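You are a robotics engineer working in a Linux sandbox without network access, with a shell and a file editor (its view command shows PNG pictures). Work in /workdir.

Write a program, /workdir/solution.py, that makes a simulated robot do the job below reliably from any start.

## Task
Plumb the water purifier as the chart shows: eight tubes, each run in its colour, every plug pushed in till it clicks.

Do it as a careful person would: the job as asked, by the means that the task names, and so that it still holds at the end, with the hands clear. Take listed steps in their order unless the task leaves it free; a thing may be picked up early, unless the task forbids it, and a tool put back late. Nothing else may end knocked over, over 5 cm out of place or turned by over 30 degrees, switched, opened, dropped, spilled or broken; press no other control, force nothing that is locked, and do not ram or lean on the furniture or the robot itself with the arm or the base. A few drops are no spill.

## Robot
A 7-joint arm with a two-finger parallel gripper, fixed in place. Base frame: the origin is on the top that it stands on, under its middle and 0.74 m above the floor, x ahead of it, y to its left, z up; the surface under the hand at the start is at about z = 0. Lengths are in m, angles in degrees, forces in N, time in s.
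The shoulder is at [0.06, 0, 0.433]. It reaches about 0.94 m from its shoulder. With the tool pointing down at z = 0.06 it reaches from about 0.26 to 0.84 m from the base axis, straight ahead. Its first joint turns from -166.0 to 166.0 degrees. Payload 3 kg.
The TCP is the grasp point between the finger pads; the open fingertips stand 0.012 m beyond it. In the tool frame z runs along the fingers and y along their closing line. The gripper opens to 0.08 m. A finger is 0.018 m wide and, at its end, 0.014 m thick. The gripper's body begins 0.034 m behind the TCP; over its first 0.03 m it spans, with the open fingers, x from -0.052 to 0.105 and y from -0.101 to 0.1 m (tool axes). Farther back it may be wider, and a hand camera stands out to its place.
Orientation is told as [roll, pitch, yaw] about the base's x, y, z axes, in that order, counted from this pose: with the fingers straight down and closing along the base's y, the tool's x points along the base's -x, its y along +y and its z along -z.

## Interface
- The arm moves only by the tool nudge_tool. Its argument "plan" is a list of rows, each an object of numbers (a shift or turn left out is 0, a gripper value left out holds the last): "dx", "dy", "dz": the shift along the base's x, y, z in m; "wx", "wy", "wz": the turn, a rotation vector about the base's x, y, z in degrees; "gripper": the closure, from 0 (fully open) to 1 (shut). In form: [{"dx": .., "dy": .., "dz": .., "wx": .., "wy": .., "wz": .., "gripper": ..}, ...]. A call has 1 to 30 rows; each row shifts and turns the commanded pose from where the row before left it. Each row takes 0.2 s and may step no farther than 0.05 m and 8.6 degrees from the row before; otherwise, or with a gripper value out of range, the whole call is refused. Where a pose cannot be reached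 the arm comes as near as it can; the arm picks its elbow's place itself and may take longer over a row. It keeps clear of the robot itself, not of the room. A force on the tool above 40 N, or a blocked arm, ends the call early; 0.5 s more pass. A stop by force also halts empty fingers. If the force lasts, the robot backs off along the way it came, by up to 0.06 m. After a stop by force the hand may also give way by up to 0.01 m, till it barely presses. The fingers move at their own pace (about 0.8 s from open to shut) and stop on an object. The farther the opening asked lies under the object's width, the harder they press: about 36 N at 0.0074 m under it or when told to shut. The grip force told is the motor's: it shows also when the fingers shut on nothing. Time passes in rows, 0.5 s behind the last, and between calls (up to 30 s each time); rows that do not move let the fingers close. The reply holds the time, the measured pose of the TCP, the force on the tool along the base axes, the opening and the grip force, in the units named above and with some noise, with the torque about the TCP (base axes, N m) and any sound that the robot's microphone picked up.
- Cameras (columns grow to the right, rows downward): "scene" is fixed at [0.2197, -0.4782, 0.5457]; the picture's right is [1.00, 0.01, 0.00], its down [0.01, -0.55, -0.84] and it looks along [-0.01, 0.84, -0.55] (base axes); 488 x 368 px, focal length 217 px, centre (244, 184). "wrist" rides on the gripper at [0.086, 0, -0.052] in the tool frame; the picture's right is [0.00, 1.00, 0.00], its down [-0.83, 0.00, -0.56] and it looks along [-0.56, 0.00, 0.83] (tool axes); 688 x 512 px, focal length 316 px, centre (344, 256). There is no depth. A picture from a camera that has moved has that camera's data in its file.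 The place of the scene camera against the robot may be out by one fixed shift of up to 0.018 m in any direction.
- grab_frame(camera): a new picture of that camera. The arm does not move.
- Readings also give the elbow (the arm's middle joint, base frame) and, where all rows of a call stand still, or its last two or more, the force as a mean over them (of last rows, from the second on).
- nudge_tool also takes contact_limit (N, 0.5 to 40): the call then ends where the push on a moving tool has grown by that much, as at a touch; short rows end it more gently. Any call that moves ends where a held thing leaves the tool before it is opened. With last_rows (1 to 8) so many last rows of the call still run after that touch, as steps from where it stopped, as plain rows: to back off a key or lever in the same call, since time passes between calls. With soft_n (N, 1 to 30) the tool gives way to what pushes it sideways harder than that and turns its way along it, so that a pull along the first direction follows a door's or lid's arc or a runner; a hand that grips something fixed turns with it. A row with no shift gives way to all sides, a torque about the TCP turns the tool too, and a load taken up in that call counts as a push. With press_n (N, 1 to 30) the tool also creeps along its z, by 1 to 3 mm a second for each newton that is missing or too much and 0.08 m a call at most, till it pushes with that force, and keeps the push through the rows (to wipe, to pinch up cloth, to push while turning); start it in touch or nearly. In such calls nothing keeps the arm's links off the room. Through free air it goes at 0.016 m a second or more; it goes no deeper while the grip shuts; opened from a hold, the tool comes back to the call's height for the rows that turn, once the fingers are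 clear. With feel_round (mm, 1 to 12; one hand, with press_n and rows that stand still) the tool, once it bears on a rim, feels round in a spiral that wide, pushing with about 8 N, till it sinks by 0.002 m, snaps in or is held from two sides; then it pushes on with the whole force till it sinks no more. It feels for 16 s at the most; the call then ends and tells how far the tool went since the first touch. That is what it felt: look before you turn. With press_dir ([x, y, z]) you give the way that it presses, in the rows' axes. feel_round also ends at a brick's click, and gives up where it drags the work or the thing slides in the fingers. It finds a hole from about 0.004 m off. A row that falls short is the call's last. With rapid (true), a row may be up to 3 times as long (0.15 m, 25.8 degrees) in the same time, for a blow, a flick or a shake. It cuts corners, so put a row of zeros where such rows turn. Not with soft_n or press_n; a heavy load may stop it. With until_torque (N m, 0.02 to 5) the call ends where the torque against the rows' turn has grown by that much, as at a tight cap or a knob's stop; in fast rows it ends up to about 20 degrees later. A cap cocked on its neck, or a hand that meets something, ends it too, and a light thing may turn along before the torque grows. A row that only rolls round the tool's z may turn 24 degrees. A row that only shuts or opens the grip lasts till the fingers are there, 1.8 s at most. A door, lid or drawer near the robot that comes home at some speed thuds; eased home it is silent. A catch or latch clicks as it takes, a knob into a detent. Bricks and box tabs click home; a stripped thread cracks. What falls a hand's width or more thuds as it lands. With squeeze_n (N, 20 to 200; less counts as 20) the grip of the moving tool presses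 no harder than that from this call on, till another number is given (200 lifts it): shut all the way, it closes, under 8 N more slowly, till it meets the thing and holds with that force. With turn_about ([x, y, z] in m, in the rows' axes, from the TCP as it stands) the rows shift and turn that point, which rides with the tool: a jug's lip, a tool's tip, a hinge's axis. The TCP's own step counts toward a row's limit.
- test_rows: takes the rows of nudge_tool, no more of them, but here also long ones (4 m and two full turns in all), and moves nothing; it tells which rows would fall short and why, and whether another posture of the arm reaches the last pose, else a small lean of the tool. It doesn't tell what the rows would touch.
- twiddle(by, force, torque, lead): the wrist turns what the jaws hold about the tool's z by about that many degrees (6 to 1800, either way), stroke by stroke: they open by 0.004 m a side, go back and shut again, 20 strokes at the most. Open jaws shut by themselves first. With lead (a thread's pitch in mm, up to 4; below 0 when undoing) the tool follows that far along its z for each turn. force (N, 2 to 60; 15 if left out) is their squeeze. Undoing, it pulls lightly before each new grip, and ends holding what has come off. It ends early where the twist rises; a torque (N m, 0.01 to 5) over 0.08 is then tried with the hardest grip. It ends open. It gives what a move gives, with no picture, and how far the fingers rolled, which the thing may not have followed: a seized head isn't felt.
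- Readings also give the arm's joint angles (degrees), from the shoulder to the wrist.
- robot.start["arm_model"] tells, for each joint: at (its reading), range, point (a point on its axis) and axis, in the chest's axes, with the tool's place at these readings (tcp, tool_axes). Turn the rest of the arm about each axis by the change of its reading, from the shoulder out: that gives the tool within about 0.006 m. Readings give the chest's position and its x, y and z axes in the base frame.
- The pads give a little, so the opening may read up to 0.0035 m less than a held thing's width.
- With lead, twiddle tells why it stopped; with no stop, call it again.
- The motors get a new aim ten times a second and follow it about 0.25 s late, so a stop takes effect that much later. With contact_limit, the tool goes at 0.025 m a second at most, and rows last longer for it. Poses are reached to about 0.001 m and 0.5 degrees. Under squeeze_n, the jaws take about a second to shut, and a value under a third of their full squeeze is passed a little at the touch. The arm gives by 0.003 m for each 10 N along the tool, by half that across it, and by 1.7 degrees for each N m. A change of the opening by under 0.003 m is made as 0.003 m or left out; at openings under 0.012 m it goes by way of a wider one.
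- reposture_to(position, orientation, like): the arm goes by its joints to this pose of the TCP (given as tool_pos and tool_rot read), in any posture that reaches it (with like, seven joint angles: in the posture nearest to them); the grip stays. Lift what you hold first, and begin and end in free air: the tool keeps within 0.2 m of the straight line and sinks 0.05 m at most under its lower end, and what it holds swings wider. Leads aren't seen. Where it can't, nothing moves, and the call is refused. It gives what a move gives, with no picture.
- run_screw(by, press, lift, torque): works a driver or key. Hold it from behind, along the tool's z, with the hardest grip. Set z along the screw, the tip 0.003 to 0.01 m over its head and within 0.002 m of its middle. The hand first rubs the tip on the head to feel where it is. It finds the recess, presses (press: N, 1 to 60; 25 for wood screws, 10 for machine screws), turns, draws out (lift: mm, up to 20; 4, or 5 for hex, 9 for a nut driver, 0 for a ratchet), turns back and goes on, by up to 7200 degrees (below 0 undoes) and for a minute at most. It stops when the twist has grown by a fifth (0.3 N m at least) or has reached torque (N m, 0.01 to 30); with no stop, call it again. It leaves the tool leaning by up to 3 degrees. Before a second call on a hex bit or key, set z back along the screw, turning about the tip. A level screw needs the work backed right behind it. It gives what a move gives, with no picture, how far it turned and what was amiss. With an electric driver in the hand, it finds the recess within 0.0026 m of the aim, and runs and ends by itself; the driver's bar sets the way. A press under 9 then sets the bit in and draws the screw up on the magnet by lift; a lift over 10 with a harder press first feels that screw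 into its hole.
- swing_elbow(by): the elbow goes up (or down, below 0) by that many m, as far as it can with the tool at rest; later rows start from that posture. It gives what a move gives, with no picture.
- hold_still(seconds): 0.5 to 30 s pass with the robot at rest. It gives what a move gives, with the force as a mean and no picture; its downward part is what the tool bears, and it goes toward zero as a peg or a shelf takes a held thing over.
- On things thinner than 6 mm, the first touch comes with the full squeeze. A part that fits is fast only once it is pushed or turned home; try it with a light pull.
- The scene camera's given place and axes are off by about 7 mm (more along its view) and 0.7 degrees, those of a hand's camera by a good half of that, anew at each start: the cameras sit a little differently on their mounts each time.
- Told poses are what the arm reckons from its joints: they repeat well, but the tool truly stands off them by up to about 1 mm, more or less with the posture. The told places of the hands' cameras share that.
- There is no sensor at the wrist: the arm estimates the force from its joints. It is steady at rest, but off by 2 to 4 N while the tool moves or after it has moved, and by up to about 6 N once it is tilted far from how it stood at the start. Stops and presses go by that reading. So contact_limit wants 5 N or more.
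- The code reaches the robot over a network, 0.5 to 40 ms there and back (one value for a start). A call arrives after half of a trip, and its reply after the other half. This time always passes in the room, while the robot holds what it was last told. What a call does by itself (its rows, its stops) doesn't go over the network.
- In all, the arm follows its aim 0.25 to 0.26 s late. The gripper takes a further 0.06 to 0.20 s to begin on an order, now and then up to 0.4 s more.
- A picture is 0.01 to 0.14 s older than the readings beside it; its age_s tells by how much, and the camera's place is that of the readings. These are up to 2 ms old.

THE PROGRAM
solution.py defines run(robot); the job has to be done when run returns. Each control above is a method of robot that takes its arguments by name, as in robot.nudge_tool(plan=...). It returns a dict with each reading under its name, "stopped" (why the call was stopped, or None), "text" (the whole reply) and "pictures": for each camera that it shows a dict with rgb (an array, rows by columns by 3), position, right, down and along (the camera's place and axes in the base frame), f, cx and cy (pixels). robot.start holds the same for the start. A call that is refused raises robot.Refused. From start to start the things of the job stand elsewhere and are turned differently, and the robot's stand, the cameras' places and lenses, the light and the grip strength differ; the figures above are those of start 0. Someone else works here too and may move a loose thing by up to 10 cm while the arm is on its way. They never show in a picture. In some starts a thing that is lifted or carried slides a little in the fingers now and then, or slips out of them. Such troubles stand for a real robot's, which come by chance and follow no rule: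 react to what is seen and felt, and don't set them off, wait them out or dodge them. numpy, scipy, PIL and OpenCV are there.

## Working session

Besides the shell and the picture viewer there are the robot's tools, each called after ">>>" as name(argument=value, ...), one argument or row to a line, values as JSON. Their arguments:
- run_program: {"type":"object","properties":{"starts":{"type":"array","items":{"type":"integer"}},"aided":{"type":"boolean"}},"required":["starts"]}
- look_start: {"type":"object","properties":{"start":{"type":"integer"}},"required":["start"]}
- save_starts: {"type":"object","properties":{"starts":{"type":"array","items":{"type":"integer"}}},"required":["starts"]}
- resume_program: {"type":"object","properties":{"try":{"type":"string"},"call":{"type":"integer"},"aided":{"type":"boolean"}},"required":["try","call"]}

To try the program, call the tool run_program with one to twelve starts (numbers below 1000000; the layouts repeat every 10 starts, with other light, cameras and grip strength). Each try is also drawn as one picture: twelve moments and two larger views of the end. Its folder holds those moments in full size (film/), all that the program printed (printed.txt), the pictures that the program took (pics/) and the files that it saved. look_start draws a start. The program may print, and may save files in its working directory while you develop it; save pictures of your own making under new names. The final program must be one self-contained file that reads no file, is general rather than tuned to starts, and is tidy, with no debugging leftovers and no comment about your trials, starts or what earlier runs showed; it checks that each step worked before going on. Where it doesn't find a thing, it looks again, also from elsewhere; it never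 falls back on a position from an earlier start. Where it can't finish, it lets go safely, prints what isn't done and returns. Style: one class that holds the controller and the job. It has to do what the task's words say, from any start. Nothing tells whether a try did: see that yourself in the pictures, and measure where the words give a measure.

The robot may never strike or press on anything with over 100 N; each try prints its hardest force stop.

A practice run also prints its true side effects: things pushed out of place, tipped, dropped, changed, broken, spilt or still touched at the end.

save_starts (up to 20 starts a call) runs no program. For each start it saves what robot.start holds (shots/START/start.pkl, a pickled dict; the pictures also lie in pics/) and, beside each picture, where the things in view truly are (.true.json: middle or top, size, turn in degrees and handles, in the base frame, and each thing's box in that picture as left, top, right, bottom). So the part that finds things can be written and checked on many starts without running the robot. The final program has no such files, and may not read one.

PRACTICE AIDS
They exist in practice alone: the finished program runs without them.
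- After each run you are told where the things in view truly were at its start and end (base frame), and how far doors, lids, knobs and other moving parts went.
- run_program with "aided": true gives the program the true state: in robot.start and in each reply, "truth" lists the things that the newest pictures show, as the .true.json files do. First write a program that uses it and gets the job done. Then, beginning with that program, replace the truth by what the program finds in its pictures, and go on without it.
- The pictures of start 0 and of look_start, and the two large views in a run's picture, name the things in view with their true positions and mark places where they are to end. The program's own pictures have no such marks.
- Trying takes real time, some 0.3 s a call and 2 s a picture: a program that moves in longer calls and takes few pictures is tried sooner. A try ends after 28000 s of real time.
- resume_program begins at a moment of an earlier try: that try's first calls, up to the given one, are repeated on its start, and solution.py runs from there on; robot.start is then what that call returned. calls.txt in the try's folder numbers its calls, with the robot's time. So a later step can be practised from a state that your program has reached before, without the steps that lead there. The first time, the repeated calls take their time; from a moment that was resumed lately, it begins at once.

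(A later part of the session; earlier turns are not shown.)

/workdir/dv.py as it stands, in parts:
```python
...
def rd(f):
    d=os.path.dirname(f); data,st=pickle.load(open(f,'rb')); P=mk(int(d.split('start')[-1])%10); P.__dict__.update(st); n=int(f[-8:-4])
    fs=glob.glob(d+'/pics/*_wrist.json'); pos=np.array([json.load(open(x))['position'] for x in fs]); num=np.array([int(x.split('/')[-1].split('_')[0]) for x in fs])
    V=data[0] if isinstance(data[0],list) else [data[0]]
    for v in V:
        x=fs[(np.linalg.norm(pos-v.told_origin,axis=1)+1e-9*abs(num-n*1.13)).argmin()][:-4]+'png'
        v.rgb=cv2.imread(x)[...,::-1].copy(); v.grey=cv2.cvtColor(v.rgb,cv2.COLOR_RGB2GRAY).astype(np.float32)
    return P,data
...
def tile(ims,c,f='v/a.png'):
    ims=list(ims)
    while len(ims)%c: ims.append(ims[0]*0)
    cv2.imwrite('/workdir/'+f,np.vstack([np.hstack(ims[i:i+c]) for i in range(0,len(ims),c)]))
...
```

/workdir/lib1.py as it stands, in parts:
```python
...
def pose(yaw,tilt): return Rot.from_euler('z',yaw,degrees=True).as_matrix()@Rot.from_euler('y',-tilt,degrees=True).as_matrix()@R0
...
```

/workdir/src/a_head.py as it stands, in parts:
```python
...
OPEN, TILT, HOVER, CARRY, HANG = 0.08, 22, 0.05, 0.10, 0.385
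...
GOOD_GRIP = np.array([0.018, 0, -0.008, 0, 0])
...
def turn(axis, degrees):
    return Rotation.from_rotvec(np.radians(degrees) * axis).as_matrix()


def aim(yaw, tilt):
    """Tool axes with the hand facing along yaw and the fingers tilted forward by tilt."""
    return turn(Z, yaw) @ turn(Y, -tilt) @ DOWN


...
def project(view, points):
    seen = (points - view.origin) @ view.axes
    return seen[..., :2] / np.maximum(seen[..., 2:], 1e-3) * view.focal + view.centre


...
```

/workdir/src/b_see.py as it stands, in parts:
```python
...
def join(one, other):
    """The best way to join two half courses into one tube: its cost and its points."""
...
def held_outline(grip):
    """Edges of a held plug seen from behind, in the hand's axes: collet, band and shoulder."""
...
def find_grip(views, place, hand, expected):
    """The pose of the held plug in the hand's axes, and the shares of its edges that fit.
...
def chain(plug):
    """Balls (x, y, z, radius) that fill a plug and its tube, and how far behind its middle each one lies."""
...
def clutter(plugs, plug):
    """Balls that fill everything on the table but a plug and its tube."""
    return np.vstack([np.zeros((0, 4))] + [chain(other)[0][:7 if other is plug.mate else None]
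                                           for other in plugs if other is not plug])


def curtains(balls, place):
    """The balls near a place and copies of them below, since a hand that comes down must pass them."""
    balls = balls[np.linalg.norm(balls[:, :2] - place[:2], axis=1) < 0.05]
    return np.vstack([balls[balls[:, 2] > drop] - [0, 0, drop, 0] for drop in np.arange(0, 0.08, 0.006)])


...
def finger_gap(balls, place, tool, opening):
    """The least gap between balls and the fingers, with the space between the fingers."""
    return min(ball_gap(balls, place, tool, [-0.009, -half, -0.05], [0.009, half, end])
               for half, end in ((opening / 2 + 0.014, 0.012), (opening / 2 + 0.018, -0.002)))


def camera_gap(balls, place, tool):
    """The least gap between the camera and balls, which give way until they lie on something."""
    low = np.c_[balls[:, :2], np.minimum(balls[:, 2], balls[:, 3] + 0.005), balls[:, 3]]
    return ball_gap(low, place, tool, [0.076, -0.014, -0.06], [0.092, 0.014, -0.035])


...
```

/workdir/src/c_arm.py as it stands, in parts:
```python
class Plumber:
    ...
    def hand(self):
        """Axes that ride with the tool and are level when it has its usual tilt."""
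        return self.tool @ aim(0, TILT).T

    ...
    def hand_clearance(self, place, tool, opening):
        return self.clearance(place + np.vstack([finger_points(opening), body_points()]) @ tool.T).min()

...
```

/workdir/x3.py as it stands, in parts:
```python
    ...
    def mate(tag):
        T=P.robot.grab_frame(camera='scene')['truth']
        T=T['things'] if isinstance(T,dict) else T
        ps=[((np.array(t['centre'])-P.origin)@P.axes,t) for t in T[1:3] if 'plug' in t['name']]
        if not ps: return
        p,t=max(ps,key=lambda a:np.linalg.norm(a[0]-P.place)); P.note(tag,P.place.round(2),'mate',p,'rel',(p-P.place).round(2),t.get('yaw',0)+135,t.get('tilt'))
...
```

```bash
cd /workdir && cat > t32.py <<'EOF'
from dv import *
for f in sys.argv[1:]:
    run,n=f.split(':')
    P,(V,pl)=rd(f'runs/{run}/survey_{int(n):04d}.pkl')
    runs=P.open_runs; _,*ports=runs[0]
    plug=next(p.mate for p in pl if p.port in ports); port=sum(ports)-plug.mate.port
    print(f,plug.pose,port,sorted(P.plugged))
    own, stations = chain(plug)
    others = np.vstack([clutter(pl, plug), own[stations > 0.06]])
    near, behind = curtains(others, plug.centre - 0.015 * plug.axis), np.vstack([others, own])
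    pitch=0
    for skew in (0,-10,-20,-30,-40,-50) if plug.pose[3]>0 else (0,10,20,30,40,50):
        o=[]
        for tilt in (0,-6,3):
            tool = aim(plug.pose[3] + skew, TILT + pitch + tilt)
            middle = plug.centre - turn(Z, plug.pose[3] + skew) @ turn(Y, -pitch) @ (GOOD_GRIP[:3] + 0.015 * -X)
            middle = middle - 0.015 * plug.axis
            middle[2] = max(middle[2], 0.001 + np.abs(tool[2]) @ [0.009, 0, 0.012])
            slack = 0.0075 / np.cos(np.radians(skew)) + 0.01 * abs(np.tan(np.radians(skew)))
            sp=max(finger_gap(near, middle + tool[:, 1] * (left - right) / 2, tool, 2*slack+left+right) for left, right in product((0.002, 0.004, 0.008), repeat=2))
            o.append('h%5.1f c%5.1f s%5.1f'%(P.hand_clearance(middle, tool, 0.03)*1e3,camera_gap(behind, middle, tool)*1e3,sp*1e3))
        print(skew,' | '.join(o))
EOF
python3 t32.py 036_start103:696 036_start103:729 036_start101:303 036_start105:1225 036_start102:1554; python3 mo.py 036_start101 303 1485 036_start105 1225; grep -n "down\|bring" runs/036_start105/log.txt | tail -8
```

```text
036_start103:696 [-0.066 -0.128  0.007 40.687  0.832] 9 [11, 12, 13, 14, 15]
0 h  0.5 c  2.2 s -1.7 | h  0.5 c 12.1 s -1.7 | h  1.0 c -2.6 s -2.5
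-10 h  7.5 c  2.4 s -2.3 | h  6.6 c 12.1 s -2.3 | h  8.2 c -2.3 s -2.9
-20 h 14.7 c 13.7 s -2.4 | h 10.9 c 19.0 s -2.4 | h 16.6 c 12.3 s -2.7
-30 h 28.1 c 20.0 s -3.6 | h 23.9 c 20.0 s -3.6 | h 30.1 c 20.0 s -3.5
-40 h 41.2 c 20.0 s -5.7 | h 36.9 c 20.0 s -6.6 | h 42.6 c 20.0 s -5.4
-50 h 46.0 c 20.0 s -6.9 | h 41.2 c 20.0 s -7.8 | h 46.8 c 20.0 s -6.9
036_start103:729 [-0.042 -0.132  0.008 32.89   0.955] 9 [11, 12, 13, 14, 15]
0 h -3.2 c  2.7 s -6.0 | h -6.7 c 12.8 s -6.0 | h -1.5 c -1.9 s -7.4
-10 h  7.2 c  3.1 s -7.0 | h  5.1 c 12.9 s -7.0 | h  8.1 c -0.3 s -7.1
-20 h  9.4 c 16.6 s -7.3 | h  7.1 c 20.0 s -7.1 | h 10.6 c 14.5 s -7.3
-30 h 18.8 c 20.0 s -8.3 | h 15.0 c 20.0 s -8.3 | h 20.6 c 20.0 s -8.3
-40 h 24.7 c 20.0 s -9.5 | h 20.0 c 20.0 s-10.3 | h 25.6 c 20.0 s -9.2
-50 h 21.5 c 20.0 s-11.4 | h 16.0 c 20.0 s-11.4 | h 23.4 c 20.0 s-11.4
036_start101:303 [-0.063 -0.188  0.008 29.241 -0.568] 11 [12, 14, 15]
0 h 19.4 c  3.0 s -8.1 | h 19.6 c 13.3 s -8.1 | h 19.4 c -1.9 s -8.1
-10 h 23.3 c  8.5 s -8.4 | h 22.4 c 16.7 s -8.2 | h 23.9 c  5.2 s -8.4
-20 h 31.1 c 20.0 s -8.9 | h 28.0 c 20.0 s -9.3 | h 32.7 c 19.6 s -8.8
-30 h 42.0 c 20.0 s -9.4 | h 37.8 c 20.0 s -9.4 | h 42.4 c 20.0 s -9.4
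-40 h 44.6 c 20.0 s-10.1 | h 40.0 c 20.0 s-10.1 | h 45.1 c 20.0 s-10.0
-50 h 37.0 c 20.0 s-10.9 | h 33.1 c 20.0 s-10.7 | h 39.0 c 20.0 s-10.8
036_start105:1225 [-0.056  0.38   0.008 32.201  0.252] 0 [1, 2, 3, 4, 5, 6, 7, 8, 9, 10, 11, 12, 13, 14, 15]
0 h  0.3 c  3.2 s 20.0 | h  0.4 c 13.5 s 20.0 | h -0.3 c -1.9 s 20.0
-10 h  3.4 c  4.4 s 20.0 | h  9.4 c 14.0 s 20.0 | h -0.3 c  0.8 s 20.0
-20 h  6.1 c 17.4 s 20.0 | h 14.8 c 20.0 s 20.0 | h  2.6 c 15.2 s 20.0
-30 h 15.3 c 20.0 s 20.0 | h 18.7 c 20.0 s 20.0 | h 11.4 c 20.0 s 20.0
-40 h 22.5 c 20.0 s 20.0 | h 16.4 c 20.0 s 20.0 | h 21.8 c 20.0 s 20.0
-50 h 20.5 c 20.0 s 16.1 | h 12.2 c 20.0 s 16.2 | h 20.0 c 20.0 s 15.9
036_start102:1554 [-0.068  0.391  0.008 41.217 -1.504] 0 [1, 2, 3, 4, 5, 6, 7, 8, 9, 10, 11, 12, 13, 14, 15]
0 h  5.9 c  3.0 s  7.0 | h  4.4 c 13.2 s  7.4 | h  6.8 c -2.2 s  6.8
-10 h  9.8 c  3.2 s  6.9 | h  7.9 c 13.3 s  7.1 | h 10.9 c -1.7 s  6.8
-20 h 18.9 c 15.5 s  6.8 | h 15.2 c 20.0 s  6.9 | h 20.7 c 13.1 s  6.8
-30 h 31.1 c 20.0 s  4.3 | h 27.0 c 20.0 s  4.3 | h 33.0 c 20.0 s  4.3
-40 h 43.2 c 20.0 s  0.7 | h 39.0 c 20.0 s  1.4 | h 45.3 c 20.0 s  0.5
-50 h 54.1 c 20.0 s  2.7 | h 46.8 c 20.0 s  3.4 | h 56.3 c 20.0 s  2.1
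173:bring 0 top 0.1
183:down [-0.3 -0.1 -0.5] False
184:bring 0 top 0.38
194:down [-0.   0.3 27.2] False
203:down [-0.3 -0.2 34. ] False
211:down [-0.7 -0.1  0.7] True
218:down [0.4 0.3 0. ] False
219:bring 0 top 0.12
```

View /workdir/v/a.png

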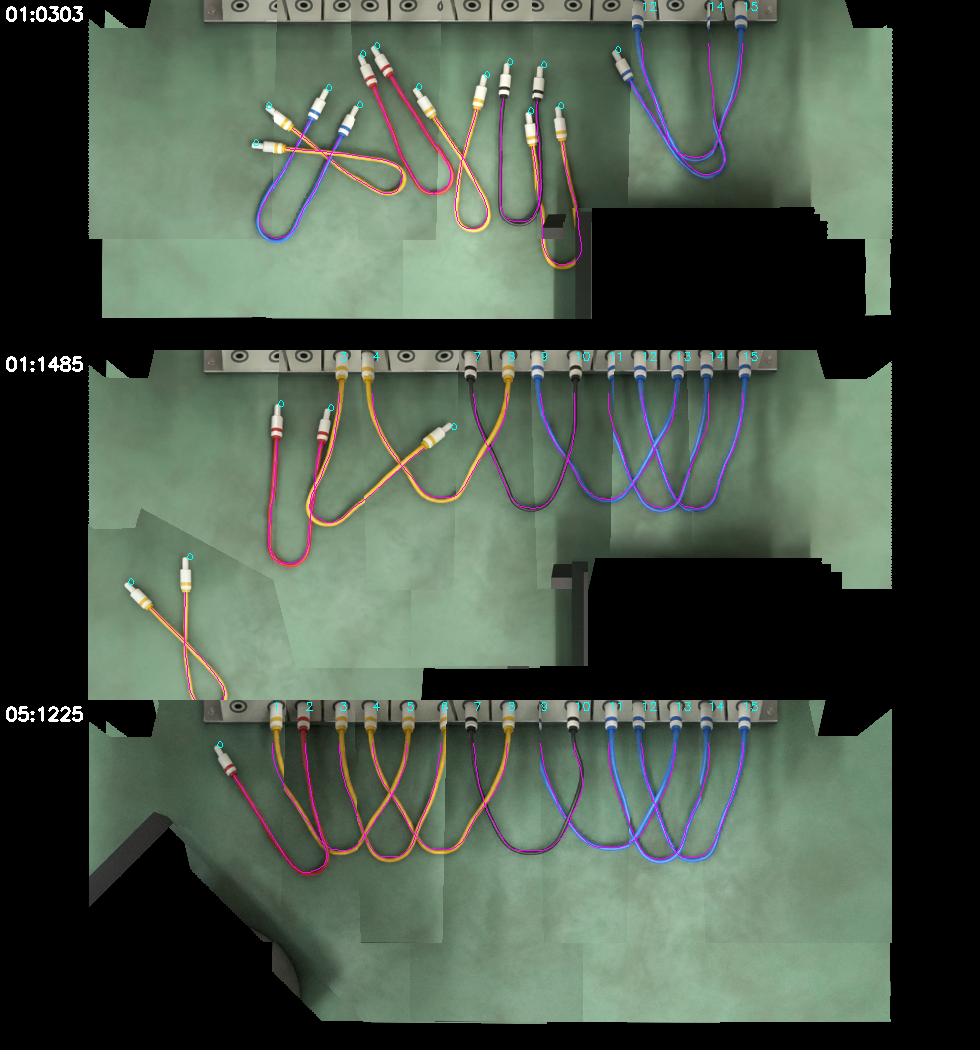

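```bash
cd /workdir && cat t30.py; awk '/call 1485/,/call 1735/' runs/036_start101/log.txt | cut -c1-200; ls runs/036_start101/sight_1[56]*
```

```text
# re-run find_grip on saved sightings
from dv import *
import re
for d in sys.argv[1:]:
    L=[l for l in open(f'runs/{d}/log.txt') if l.startswith('sight')]; o=[]
    for f,l in zip(sorted(glob.glob(f'runs/{d}/sight_*.pkl')),L):
        P,(V,place,hand,grip,port)=rd(f); g=[np.array(x.split(),float) for x in re.findall(r'\[([^\]]*)\]',l)]
        s,sh=find_grip(V,place,hand,grip); s=s*[1e3,1e3,1e3,1,1]; dd=np.abs(s-g[2])
        o.append(f'{sh[0]:.1f}/{sh[3]:.1f}'+(f'({s[0]:.0f},{s[1]:.1f},{s[2]:.0f},{s[4]:.0f})' if dd[0]>1.5 or dd[1]>.5 or dd[2]>.7 or dd[4]>2 else ''))
    print(d,*o)
== yellow => 6 found 16 cert 121 like 0.87 t 2359.4 call 1485
relook [ -0.095   0.075   0.028 304.021   7.42 ] [ 0.7  1.  -1.9  1.5 -5.1] 0.53
grasp 0.0 0.031 skew 0 tilt 24
down [ 0.4 -0.4 -0. ] False
bring 0 top 0.1
sight [0.3 0.5 0.3] [1.  0.8 0.2] [16.5 -0.2 -8.4 -1.3 -4.2] [0.7 0.3 0.1 0.9] diff [-1.1 -0.2 -0.5 -1.3 -4. ]
enter 0 0 -0.2 [-0.3 -1.8 -1.8]
enter 0 1.2 -0.3 [ 0.9 -2.5 -2.3]
enter 0 -1.2 -0.5 [ 0.1 -2.5 -2.7]
enter 1.2 0 -0.4 [ 0.7 -2.4 -2.6]
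enter -1.2 0 -0.4 [ 0.4 -1.8 -0.9]
sight [ 0.5  0.8 -0.1] [1.  0.9 0.3] [15.2 -0.4 -8.3 -1.7 -4.3] [0.8 0.  0.1 0.9] diff [-1.3 -0.2  0.1 -0.4 -0.1]
enter 0 0 -1.8 [ 0.5 -0.8 -1.2]
enter 0 1.2 -1.7 [ 1.5 -0.8 -1.7]
enter 0 -1.2 -1.9 [ 2.2 -2.3 -3.2]
enter 1.2 0 -1.8 [ 1.4 -1.  -3.3]
enter -1.2 0 -1.7 [ 0.8 -2.9 -2.6]
TROUBLE the plug did not find the hole
retrace
== yellow => 6 found 16 cert 134 like 0.95 t 2489.3 call 1604
relook [ -0.111   0.048   0.009 305.16   -8.313] [ 0.8  0.4 -0.4 -0.   0.6] 0.82
grasp 0.0 0.031 skew 0 tilt 21
down [ 0.4 -0.2 -0.1] False
bring 0 top 0.1
sight [0.7 0.8 0.2] [1.  0.9 0.3] [18.5  0.  -2.   0.   9.4] [0.9 0.3 0.3 0.3] diff [ 0.9  0.   7.9  0.  16.6]
sight [-0.4  0.3  0.2] [0.5 0.5 0.2] [17.1 -0.4 -8.4 -1.1 -4.5] [0.8 0.2 0.1 0.8] diff [ -1.3  -0.4  -6.4  -1.1 -13.9]
sight [ 0.1 -0.  -0.2] [1.  0.8 0.4] [18.1 -0.4 -8.3 -1.4 -4.2] [0.8 0.3 0.  0.9] diff [ 1.  -0.   0.1 -0.3  0.4]
enter 0 0 -0.3 [ 1.1 -1.  -3.7]
enter 0 1.2 -0.1 [ 0.5 -2.6 -2.7]
enter 0 -1.2 -0.4 [ 0.4 -3.  -3.6]
enter 1.2 0 -0.1 [ 0.3 -1.6 -3. ]
enter -1.2 0 -0.4 [-0.3 -2.2 -4.4]
sight [ 0.2  0.2 -0. ] [1.  0.8 0.3] [17.8 -0.3 -8.5 -1.  -4.2] [0.7 0.3 0.2 0.9] diff [-0.4  0.1 -0.1  0.3  0. ]
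enter 0 0 -0.4 [-0.8 -2.6 -2.7]
enter 0 1.2 -0.5 [ 1.  -0.7 -2.1]
enter 0 -1.2 -0.6 [ 0.2 -2.2 -3.2]
enter 1.2 0 -0.5 [-0.1 -2.7 -2.6]
enter -1.2 0 -0.6 [ 0.1 -3.  -2.2]
TROUBLE the plug did not find the hole
retrace
== yellow => 6 found 16 cert 118 like 0.87 t 2625.9 call 1735
runs/036_start101/sight_1514.pkl
runs/036_start101/sight_1543.pkl
runs/036_start101/sight_1632.pkl
runs/036_start101/sight_1638.pkl
runs/036_start101/sight_1644.pkl
runs/036_start101/sight_1679.pkl
```

```bash
cd /workdir && cat > t33.py <<'EOF'
# draw sightings: t33.py RUN:n ...
from dv import *
ims=[]
for f in sys.argv[1:]:
    run,n=f.split(':'); fs=sorted(glob.glob(f'runs/{run}/sight_*.pkl')); f=min(fs,key=lambda f:abs(int(f[-8:-4])-int(n)))
    P,(V,place,hand,grip,port)=rd(f)
    s,sh=find_grip(V,place,hand,grip); print(f,s*[1e3,1e3,1e3,1,1],np.round(sh,1))
    v=V[-1]; c=project(v,place+hand@s[:3]).round().astype(int); K=5
    x0,y0=c[0]-45,c[1]-60
    im=cv2.resize(v.rgb[y0:y0+140,x0:x0+90,::-1],None,fx=K,fy=K,interpolation=cv2.INTER_CUBIC)
    for pts,_ in held_outline(s):
        for u in project(v,place+pts@hand.T)[::2]: cv2.circle(im,tuple(((u-[x0,y0]+.5)*K).round().astype(int).tolist()),1,(0,0,255),-1)
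    ims.append(im)
tile(ims,4 if len(ims)>3 else len(ims))
EOF
python3 t33.py 036_start101:1514 036_start101:1632 036_start101:1638 036_start101:1440
```

```text
runs/036_start101/sight_1514.pkl [16.462 -0.179 -8.377 -1.251 -4.194] [0.7 0.3 0.1 0.9]
runs/036_start101/sight_1632.pkl [18.452  0.03  -1.966  0.01   9.396] [0.9 0.3 0.3 0.3]
runs/036_start101/sight_1638.pkl [17.15  -0.374 -8.379 -1.112 -4.543] [0.8 0.2 0.1 0.8]
runs/036_start101/sight_1456.pkl [ 19.92    0.016 -10.259   0.002  -0.302] [0.8 0.3 0.8 1. ]Traceback (most recent call last):
  File "/workdir/t33.py", line 14, in <module>
    tile(ims,4 if len(ims)>3 else len(ims))
    ~~~~^^^^^^^^^^^^^^^^^^^^^^^^^^^^^^^^^^^
  File "/workdir/dv.py", line 23, in tile
    cv2.imwrite('/workdir/'+f,np.vstack([np.hstack(ims[i:i+c]) for i in range(0,len(ims),c)]))
                                         ~~~~~~~~~^^^^^^^^^^^^
    return _nx.concatenate(arrs, 1, dtype=dtype, casting=casting)
           ~~~~~~~~~~~~~~~^^^^^^^^^^^^^^^^^^^^^^^^^^^^^^^^^^^^^^^
ValueError: all the input array dimensions except for the concatenation axis must match exactly, but along dimension 0, the array at index 0 has size 700 and the array at index 1 has size 680
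```

View /workdir/v/a.png

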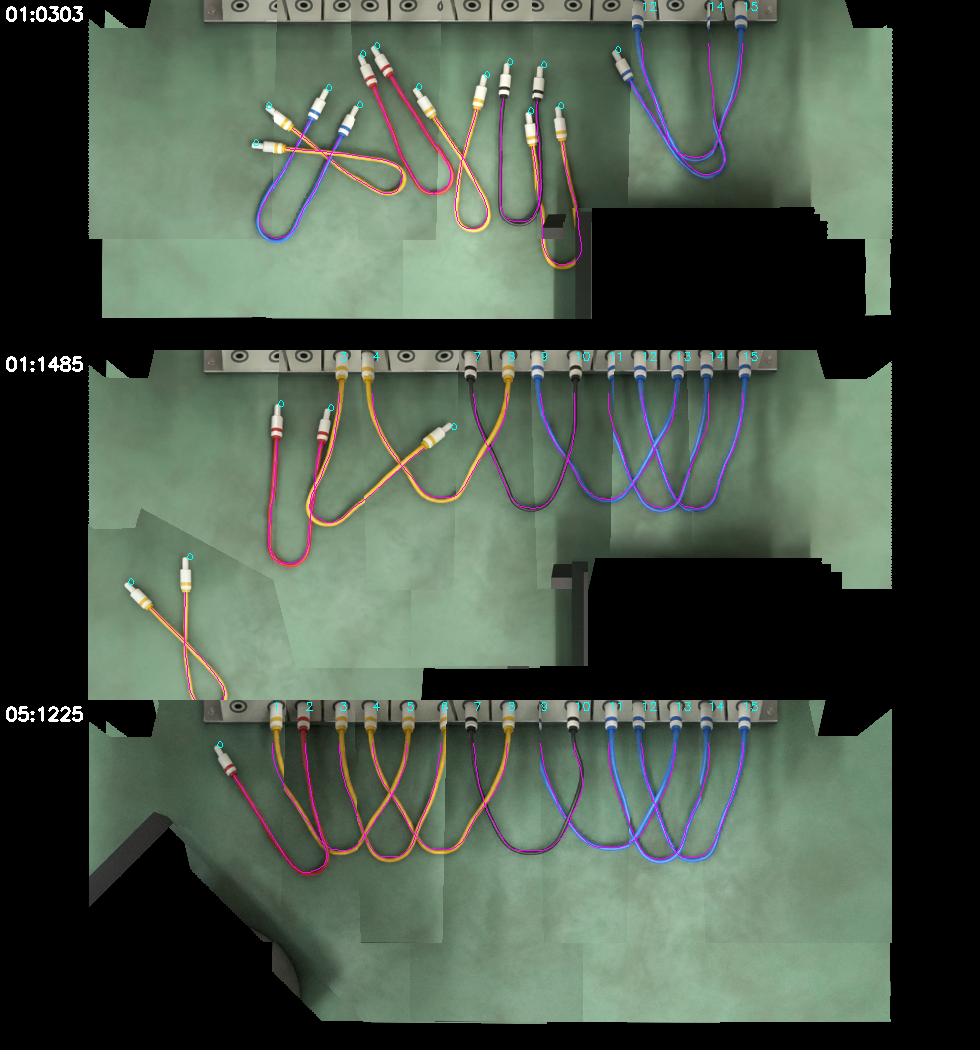

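```bash
cd /workdir && sed -i 's/x0,y0=c\[0\]-45,c\[1\]-60/x0,y0=c[0]-45,min(c[1]-60,512-140)/; s/K=5/K=4/' t33.py && python3 t33.py 036_start101:1514 036_start101:1632 036_start101:1638 036_start101:1440
```

```text
runs/036_start101/sight_1514.pkl [16.462 -0.179 -8.377 -1.251 -4.194] [0.7 0.3 0.1 0.9]
runs/036_start101/sight_1632.pkl [18.452  0.03  -1.966  0.01   9.396] [0.9 0.3 0.3 0.3]
runs/036_start101/sight_1638.pkl [17.15  -0.374 -8.379 -1.112 -4.543] [0.8 0.2 0.1 0.8]
runs/036_start101/sight_1456.pkl [ 19.92    0.016 -10.259   0.002  -0.302] [0.8 0.3 0.8 1. ]
```

View /workdir/v/a.png

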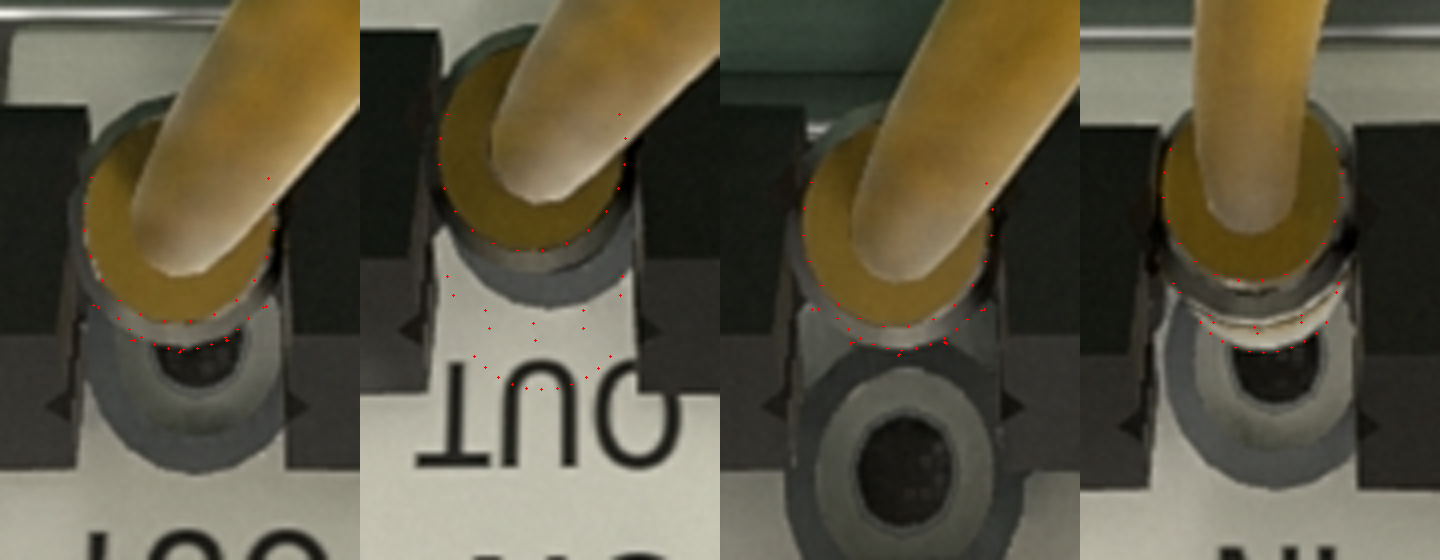

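```bash
cd /workdir && cat > t34.py <<'EOF'
import re,glob,numpy as np,sys
rows=[]
for d in sorted(glob.glob('runs/03[26]_*')):
    L=open(d+'/log.txt').read().split('\n')
    for i,l in enumerate(L):
        if l.startswith('sight'):
            g=[np.array(x.split(),float) for x in re.findall(r'\[([^\]]*)\]',l)]
            k=i+1; res=''
            while L[k].startswith('enter'):
                w=L[k].split(); res+=('e%.0f'%float(w[3]) if float(w[3])>4.5 else 'x'); k+=1
            if L[k].startswith('TROUBLE') and not res: res='T'
            rows.append((g[2][4],g[2][0],g[2][2],*g[3],res or '.',d[-3:]))
rows.sort()
for r in rows:
    if r[0]<-2 or r[0]>6.5 or 'x' in r[7] or r[7] in '.T' or max(r[4:6])<.5: print('%.1f x%.0f z%.1f  %.1f %.1f %.1f %.1f %s %s'%r)
print(len(rows))
EOF
python3 t34.py | paste - - | column -t -s$'\t'
```

```text
bash: column: command not found
```

```bash
cd /workdir && python3 t34.py | paste - - 
```

```text
-10.7 x7 z-9.1  0.7 0.2 0.3 0.9 T t92	-9.6 x18 z-8.4  0.9 0.4 0.2 0.8 T t99
-9.5 x18 z-10.9  1.0 0.3 0.1 1.0 T 104	-9.4 x19 z-11.6  0.9 0.4 0.0 1.0 T t94
-9.4 x20 z-10.7  0.8 0.3 0.7 0.8 T 100	-8.4 x18 z-10.2  0.6 0.1 0.0 0.8 e8 102
-7.7 x17 z-10.0  1.0 0.4 0.0 0.8 e8 107	-7.6 x18 z-10.4  0.6 0.7 0.0 0.5 . t92
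-7.6 x18 z-10.5  0.9 0.4 0.1 0.8 e6 t95	-7.6 x20 z-10.4  1.0 0.2 0.2 0.9 e9 102
-7.1 x17 z-9.3  0.8 0.4 0.4 1.0 e7 103	-6.8 x19 z-10.3  0.9 1.0 0.1 0.8 xe8 105
-6.4 x19 z-9.3  0.9 0.3 0.0 0.7 e8 t95	-6.4 x20 z-11.6  0.9 0.4 0.1 0.7 e8 t97
-6.1 x20 z-8.7  0.8 0.7 0.9 0.1 . 108	-5.8 x9 z-8.6  0.4 0.1 0.7 1.0 T t99
-5.7 x17 z-9.2  0.9 0.4 0.2 0.5 . 108	-5.7 x20 z-10.4  0.8 0.1 0.6 0.6 e8 t92
-5.7 x21 z-9.9  0.9 0.7 0.1 0.9 . t96	-5.5 x18 z-9.2  0.9 0.9 0.1 0.1 xe8 108
-5.5 x20 z-9.4  0.9 0.4 0.0 0.9 e8 t96	-5.4 x17 z-9.0  0.9 0.3 0.8 1.0 e8 t99
-5.4 x17 z-9.1  0.9 0.3 0.1 0.4 . 108	-5.4 x20 z-10.1  1.0 0.3 0.6 1.0 e8 106
-5.4 x20 z-10.3  0.9 0.2 0.7 1.0 e8 t90	-5.3 x19 z-9.0  0.9 0.1 0.4 1.0 . t99
-5.0 x20 z-11.3  1.0 0.4 0.9 1.0 e8 t98	-4.9 x19 z-8.5  0.8 0.3 0.0 0.9 xxxxx 108
-4.9 x22 z-11.3  0.5 0.3 0.4 0.5 . t99	-4.8 x20 z-8.6  0.9 0.3 0.1 0.9 xxxxx 108
-4.7 x12 z-7.9  0.3 0.1 0.2 0.2 T t99	-4.7 x17 z-10.2  1.0 0.8 0.1 1.0 e8 108
-4.7 x20 z-10.1  0.9 0.4 0.9 1.0 e8 t94	-4.7 x20 z-10.1  0.9 0.8 0.9 0.9 e7 100
-4.7 x21 z-12.0  0.8 0.1 0.8 0.9 e8 102	-4.6 x16 z-8.3  0.8 0.2 0.0 0.8 . 101
-4.6 x16 z-7.1  0.7 0.4 0.2 0.2 . 101	-4.6 x18 z-1.8  0.6 0.1 0.1 0.7 . t99
-4.6 x18 z-10.0  0.8 1.0 0.0 0.8 . 108	-4.5 x17 z-8.4  0.8 0.2 0.1 0.8 . 101
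-4.5 x19 z-10.2  0.8 0.8 0.1 0.7 . 108	-4.4 x17 z-8.5  0.8 0.8 0.1 0.6 xxxxx 101
-4.3 x15 z-8.3  0.8 0.0 0.1 0.9 xxxxx 101	-4.3 x20 z-9.4  0.8 0.2 0.4 1.0 e8 t92
-4.2 x16 z-8.4  0.7 0.3 0.1 0.9 xxxxx 101	-4.2 x17 z-8.6  0.8 0.4 0.1 0.9 xxxxx 101
-4.2 x17 z-8.5  0.8 0.4 0.0 0.7 xxxxx 101	-4.2 x18 z-8.5  0.7 0.3 0.2 0.9 xxxxx 101
-4.2 x18 z-8.3  0.8 0.3 0.0 0.9 xxxxx 101	-4.1 x20 z-8.0  0.9 0.9 0.0 0.8 xe8 108
-3.9 x17 z-8.5  0.9 0.7 0.0 0.9 xe7 101	-3.7 x20 z-9.8  0.9 0.1 0.6 1.0 e8 105
-3.6 x19 z-7.1  0.8 0.2 0.2 0.6 . 101	-3.5 x19 z-6.9  0.9 0.0 0.2 0.9 xxxxx 101
-2.8 x18 z-8.6  0.9 0.7 0.9 1.0 e8 t98	-2.5 x14 z-8.6  0.2 0.2 0.2 0.2 T t99
-2.1 x20 z-8.9  0.9 0.8 0.9 1.0 e7 104	-2.0 x15 z-9.2  0.2 0.3 0.3 0.4 T t99
-1.9 x20 z-9.9  0.3 0.1 0.1 0.3 T t99	-1.8 x22 z-11.6  0.4 0.2 0.2 0.4 T t99
-1.4 x21 z-2.2  0.6 0.1 0.2 0.4 . t99	-0.5 x20 z-10.5  0.4 0.1 0.2 0.2 T t99
-0.4 x27 z-11.2  0.4 0.2 0.2 0.3 T t99	-0.2 x19 z-6.4  0.9 0.1 0.3 0.5 . 108
0.1 x18 z-8.9  0.9 1.0 1.0 1.0 xe8 104	0.1 x19 z-8.3  0.9 0.8 1.0 1.0 xe8 t93
0.2 x13 z-7.9  0.3 0.4 0.2 0.3 T t99	0.2 x22 z-9.9  0.4 0.2 0.2 0.4 T t99
0.5 x17 z-9.8  0.3 0.1 0.1 0.2 T t99	0.7 x21 z-8.4  1.0 0.9 1.0 1.0 xe7 104
0.8 x20 z-8.3  0.9 1.0 0.9 1.0 xe7 108	0.8 x20 z-8.1  0.8 0.7 0.9 1.0 xe8 t97
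0.8 x21 z-9.0  0.9 0.6 0.8 1.0 xe7 101	0.9 x19 z-7.9  1.0 0.6 0.9 1.0 xe8 t97
0.9 x20 z-8.6  0.9 0.8 1.0 1.0 xe7 t91	1.0 x19 z-8.4  0.8 0.8 0.9 1.0 xe8 t97
1.1 x19 z-8.5  0.7 0.8 1.0 0.6 . t99	1.3 x18 z-9.4  0.2 0.1 0.2 0.2 T t99
1.4 x24 z-10.3  0.4 0.3 0.1 0.4 T t99	2.2 x19 z-8.4  0.8 0.9 1.0 1.0 xe8 t98
2.2 x22 z-10.2  0.9 0.8 1.0 1.0 . t99	2.6 x18 z-4.2  0.8 0.0 0.0 0.3 xxxxx 101
2.6 x27 z-10.3  0.5 0.2 0.3 0.3 . t99	3.1 x15 z-7.9  0.4 0.4 0.4 0.6 T t99
3.7 x16 z-7.5  0.5 0.6 0.2 0.4 . t99	3.8 x18 z-4.6  0.9 0.1 0.0 0.3 . 101
4.2 x21 z-10.0  0.3 0.0 0.1 0.3 T t99	4.4 x17 z-8.7  0.3 0.1 0.3 0.4 T t99
5.4 x20 z-8.1  0.4 0.4 0.2 0.5 T t99	5.7 x30 z-12.8  0.6 0.0 0.1 0.3 . t99
6.7 x18 z-4.8  0.8 0.8 0.1 0.7 xxxxx 108	7.7 x18 z-4.4  1.0 0.7 0.2 0.6 . 108
8.2 x18 z-2.4  0.3 0.3 0.2 0.2 T 102	9.4 x18 z-2.0  0.9 0.3 0.3 0.3 . 101
9.6 x20 z-6.7  0.9 0.9 1.0 0.4 . 104	9.6 x20 z-6.9  1.0 0.9 1.0 0.4 e9 104
9.7 x20 z-6.6  1.0 0.9 1.0 0.3 . 104	10.1 x20 z-4.9  0.6 0.4 1.0 0.4 e8 102
10.3 x20 z-5.3  0.8 0.7 0.9 0.3 . 102	10.5 x20 z-5.0  0.8 0.3 0.7 0.4 . 102
11.8 x16 z-1.1  0.8 0.0 0.2 0.3 . 101	12.8 x18 z0.7  0.9 0.3 0.4 0.4 . 101
16.2 x18 z6.5  0.6 0.1 0.4 0.4 . t92	16.3 x15 z2.4  0.5 0.2 0.2 0.5 . 101
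17.3 x14 z-13.5  0.4 0.1 0.0 0.6 T t99	19.1 x13 z13.3  0.5 0.2 0.1 0.2 xxxxx t92
19.9 x16 z3.1  0.9 0.1 0.1 0.3 . 101	351
```

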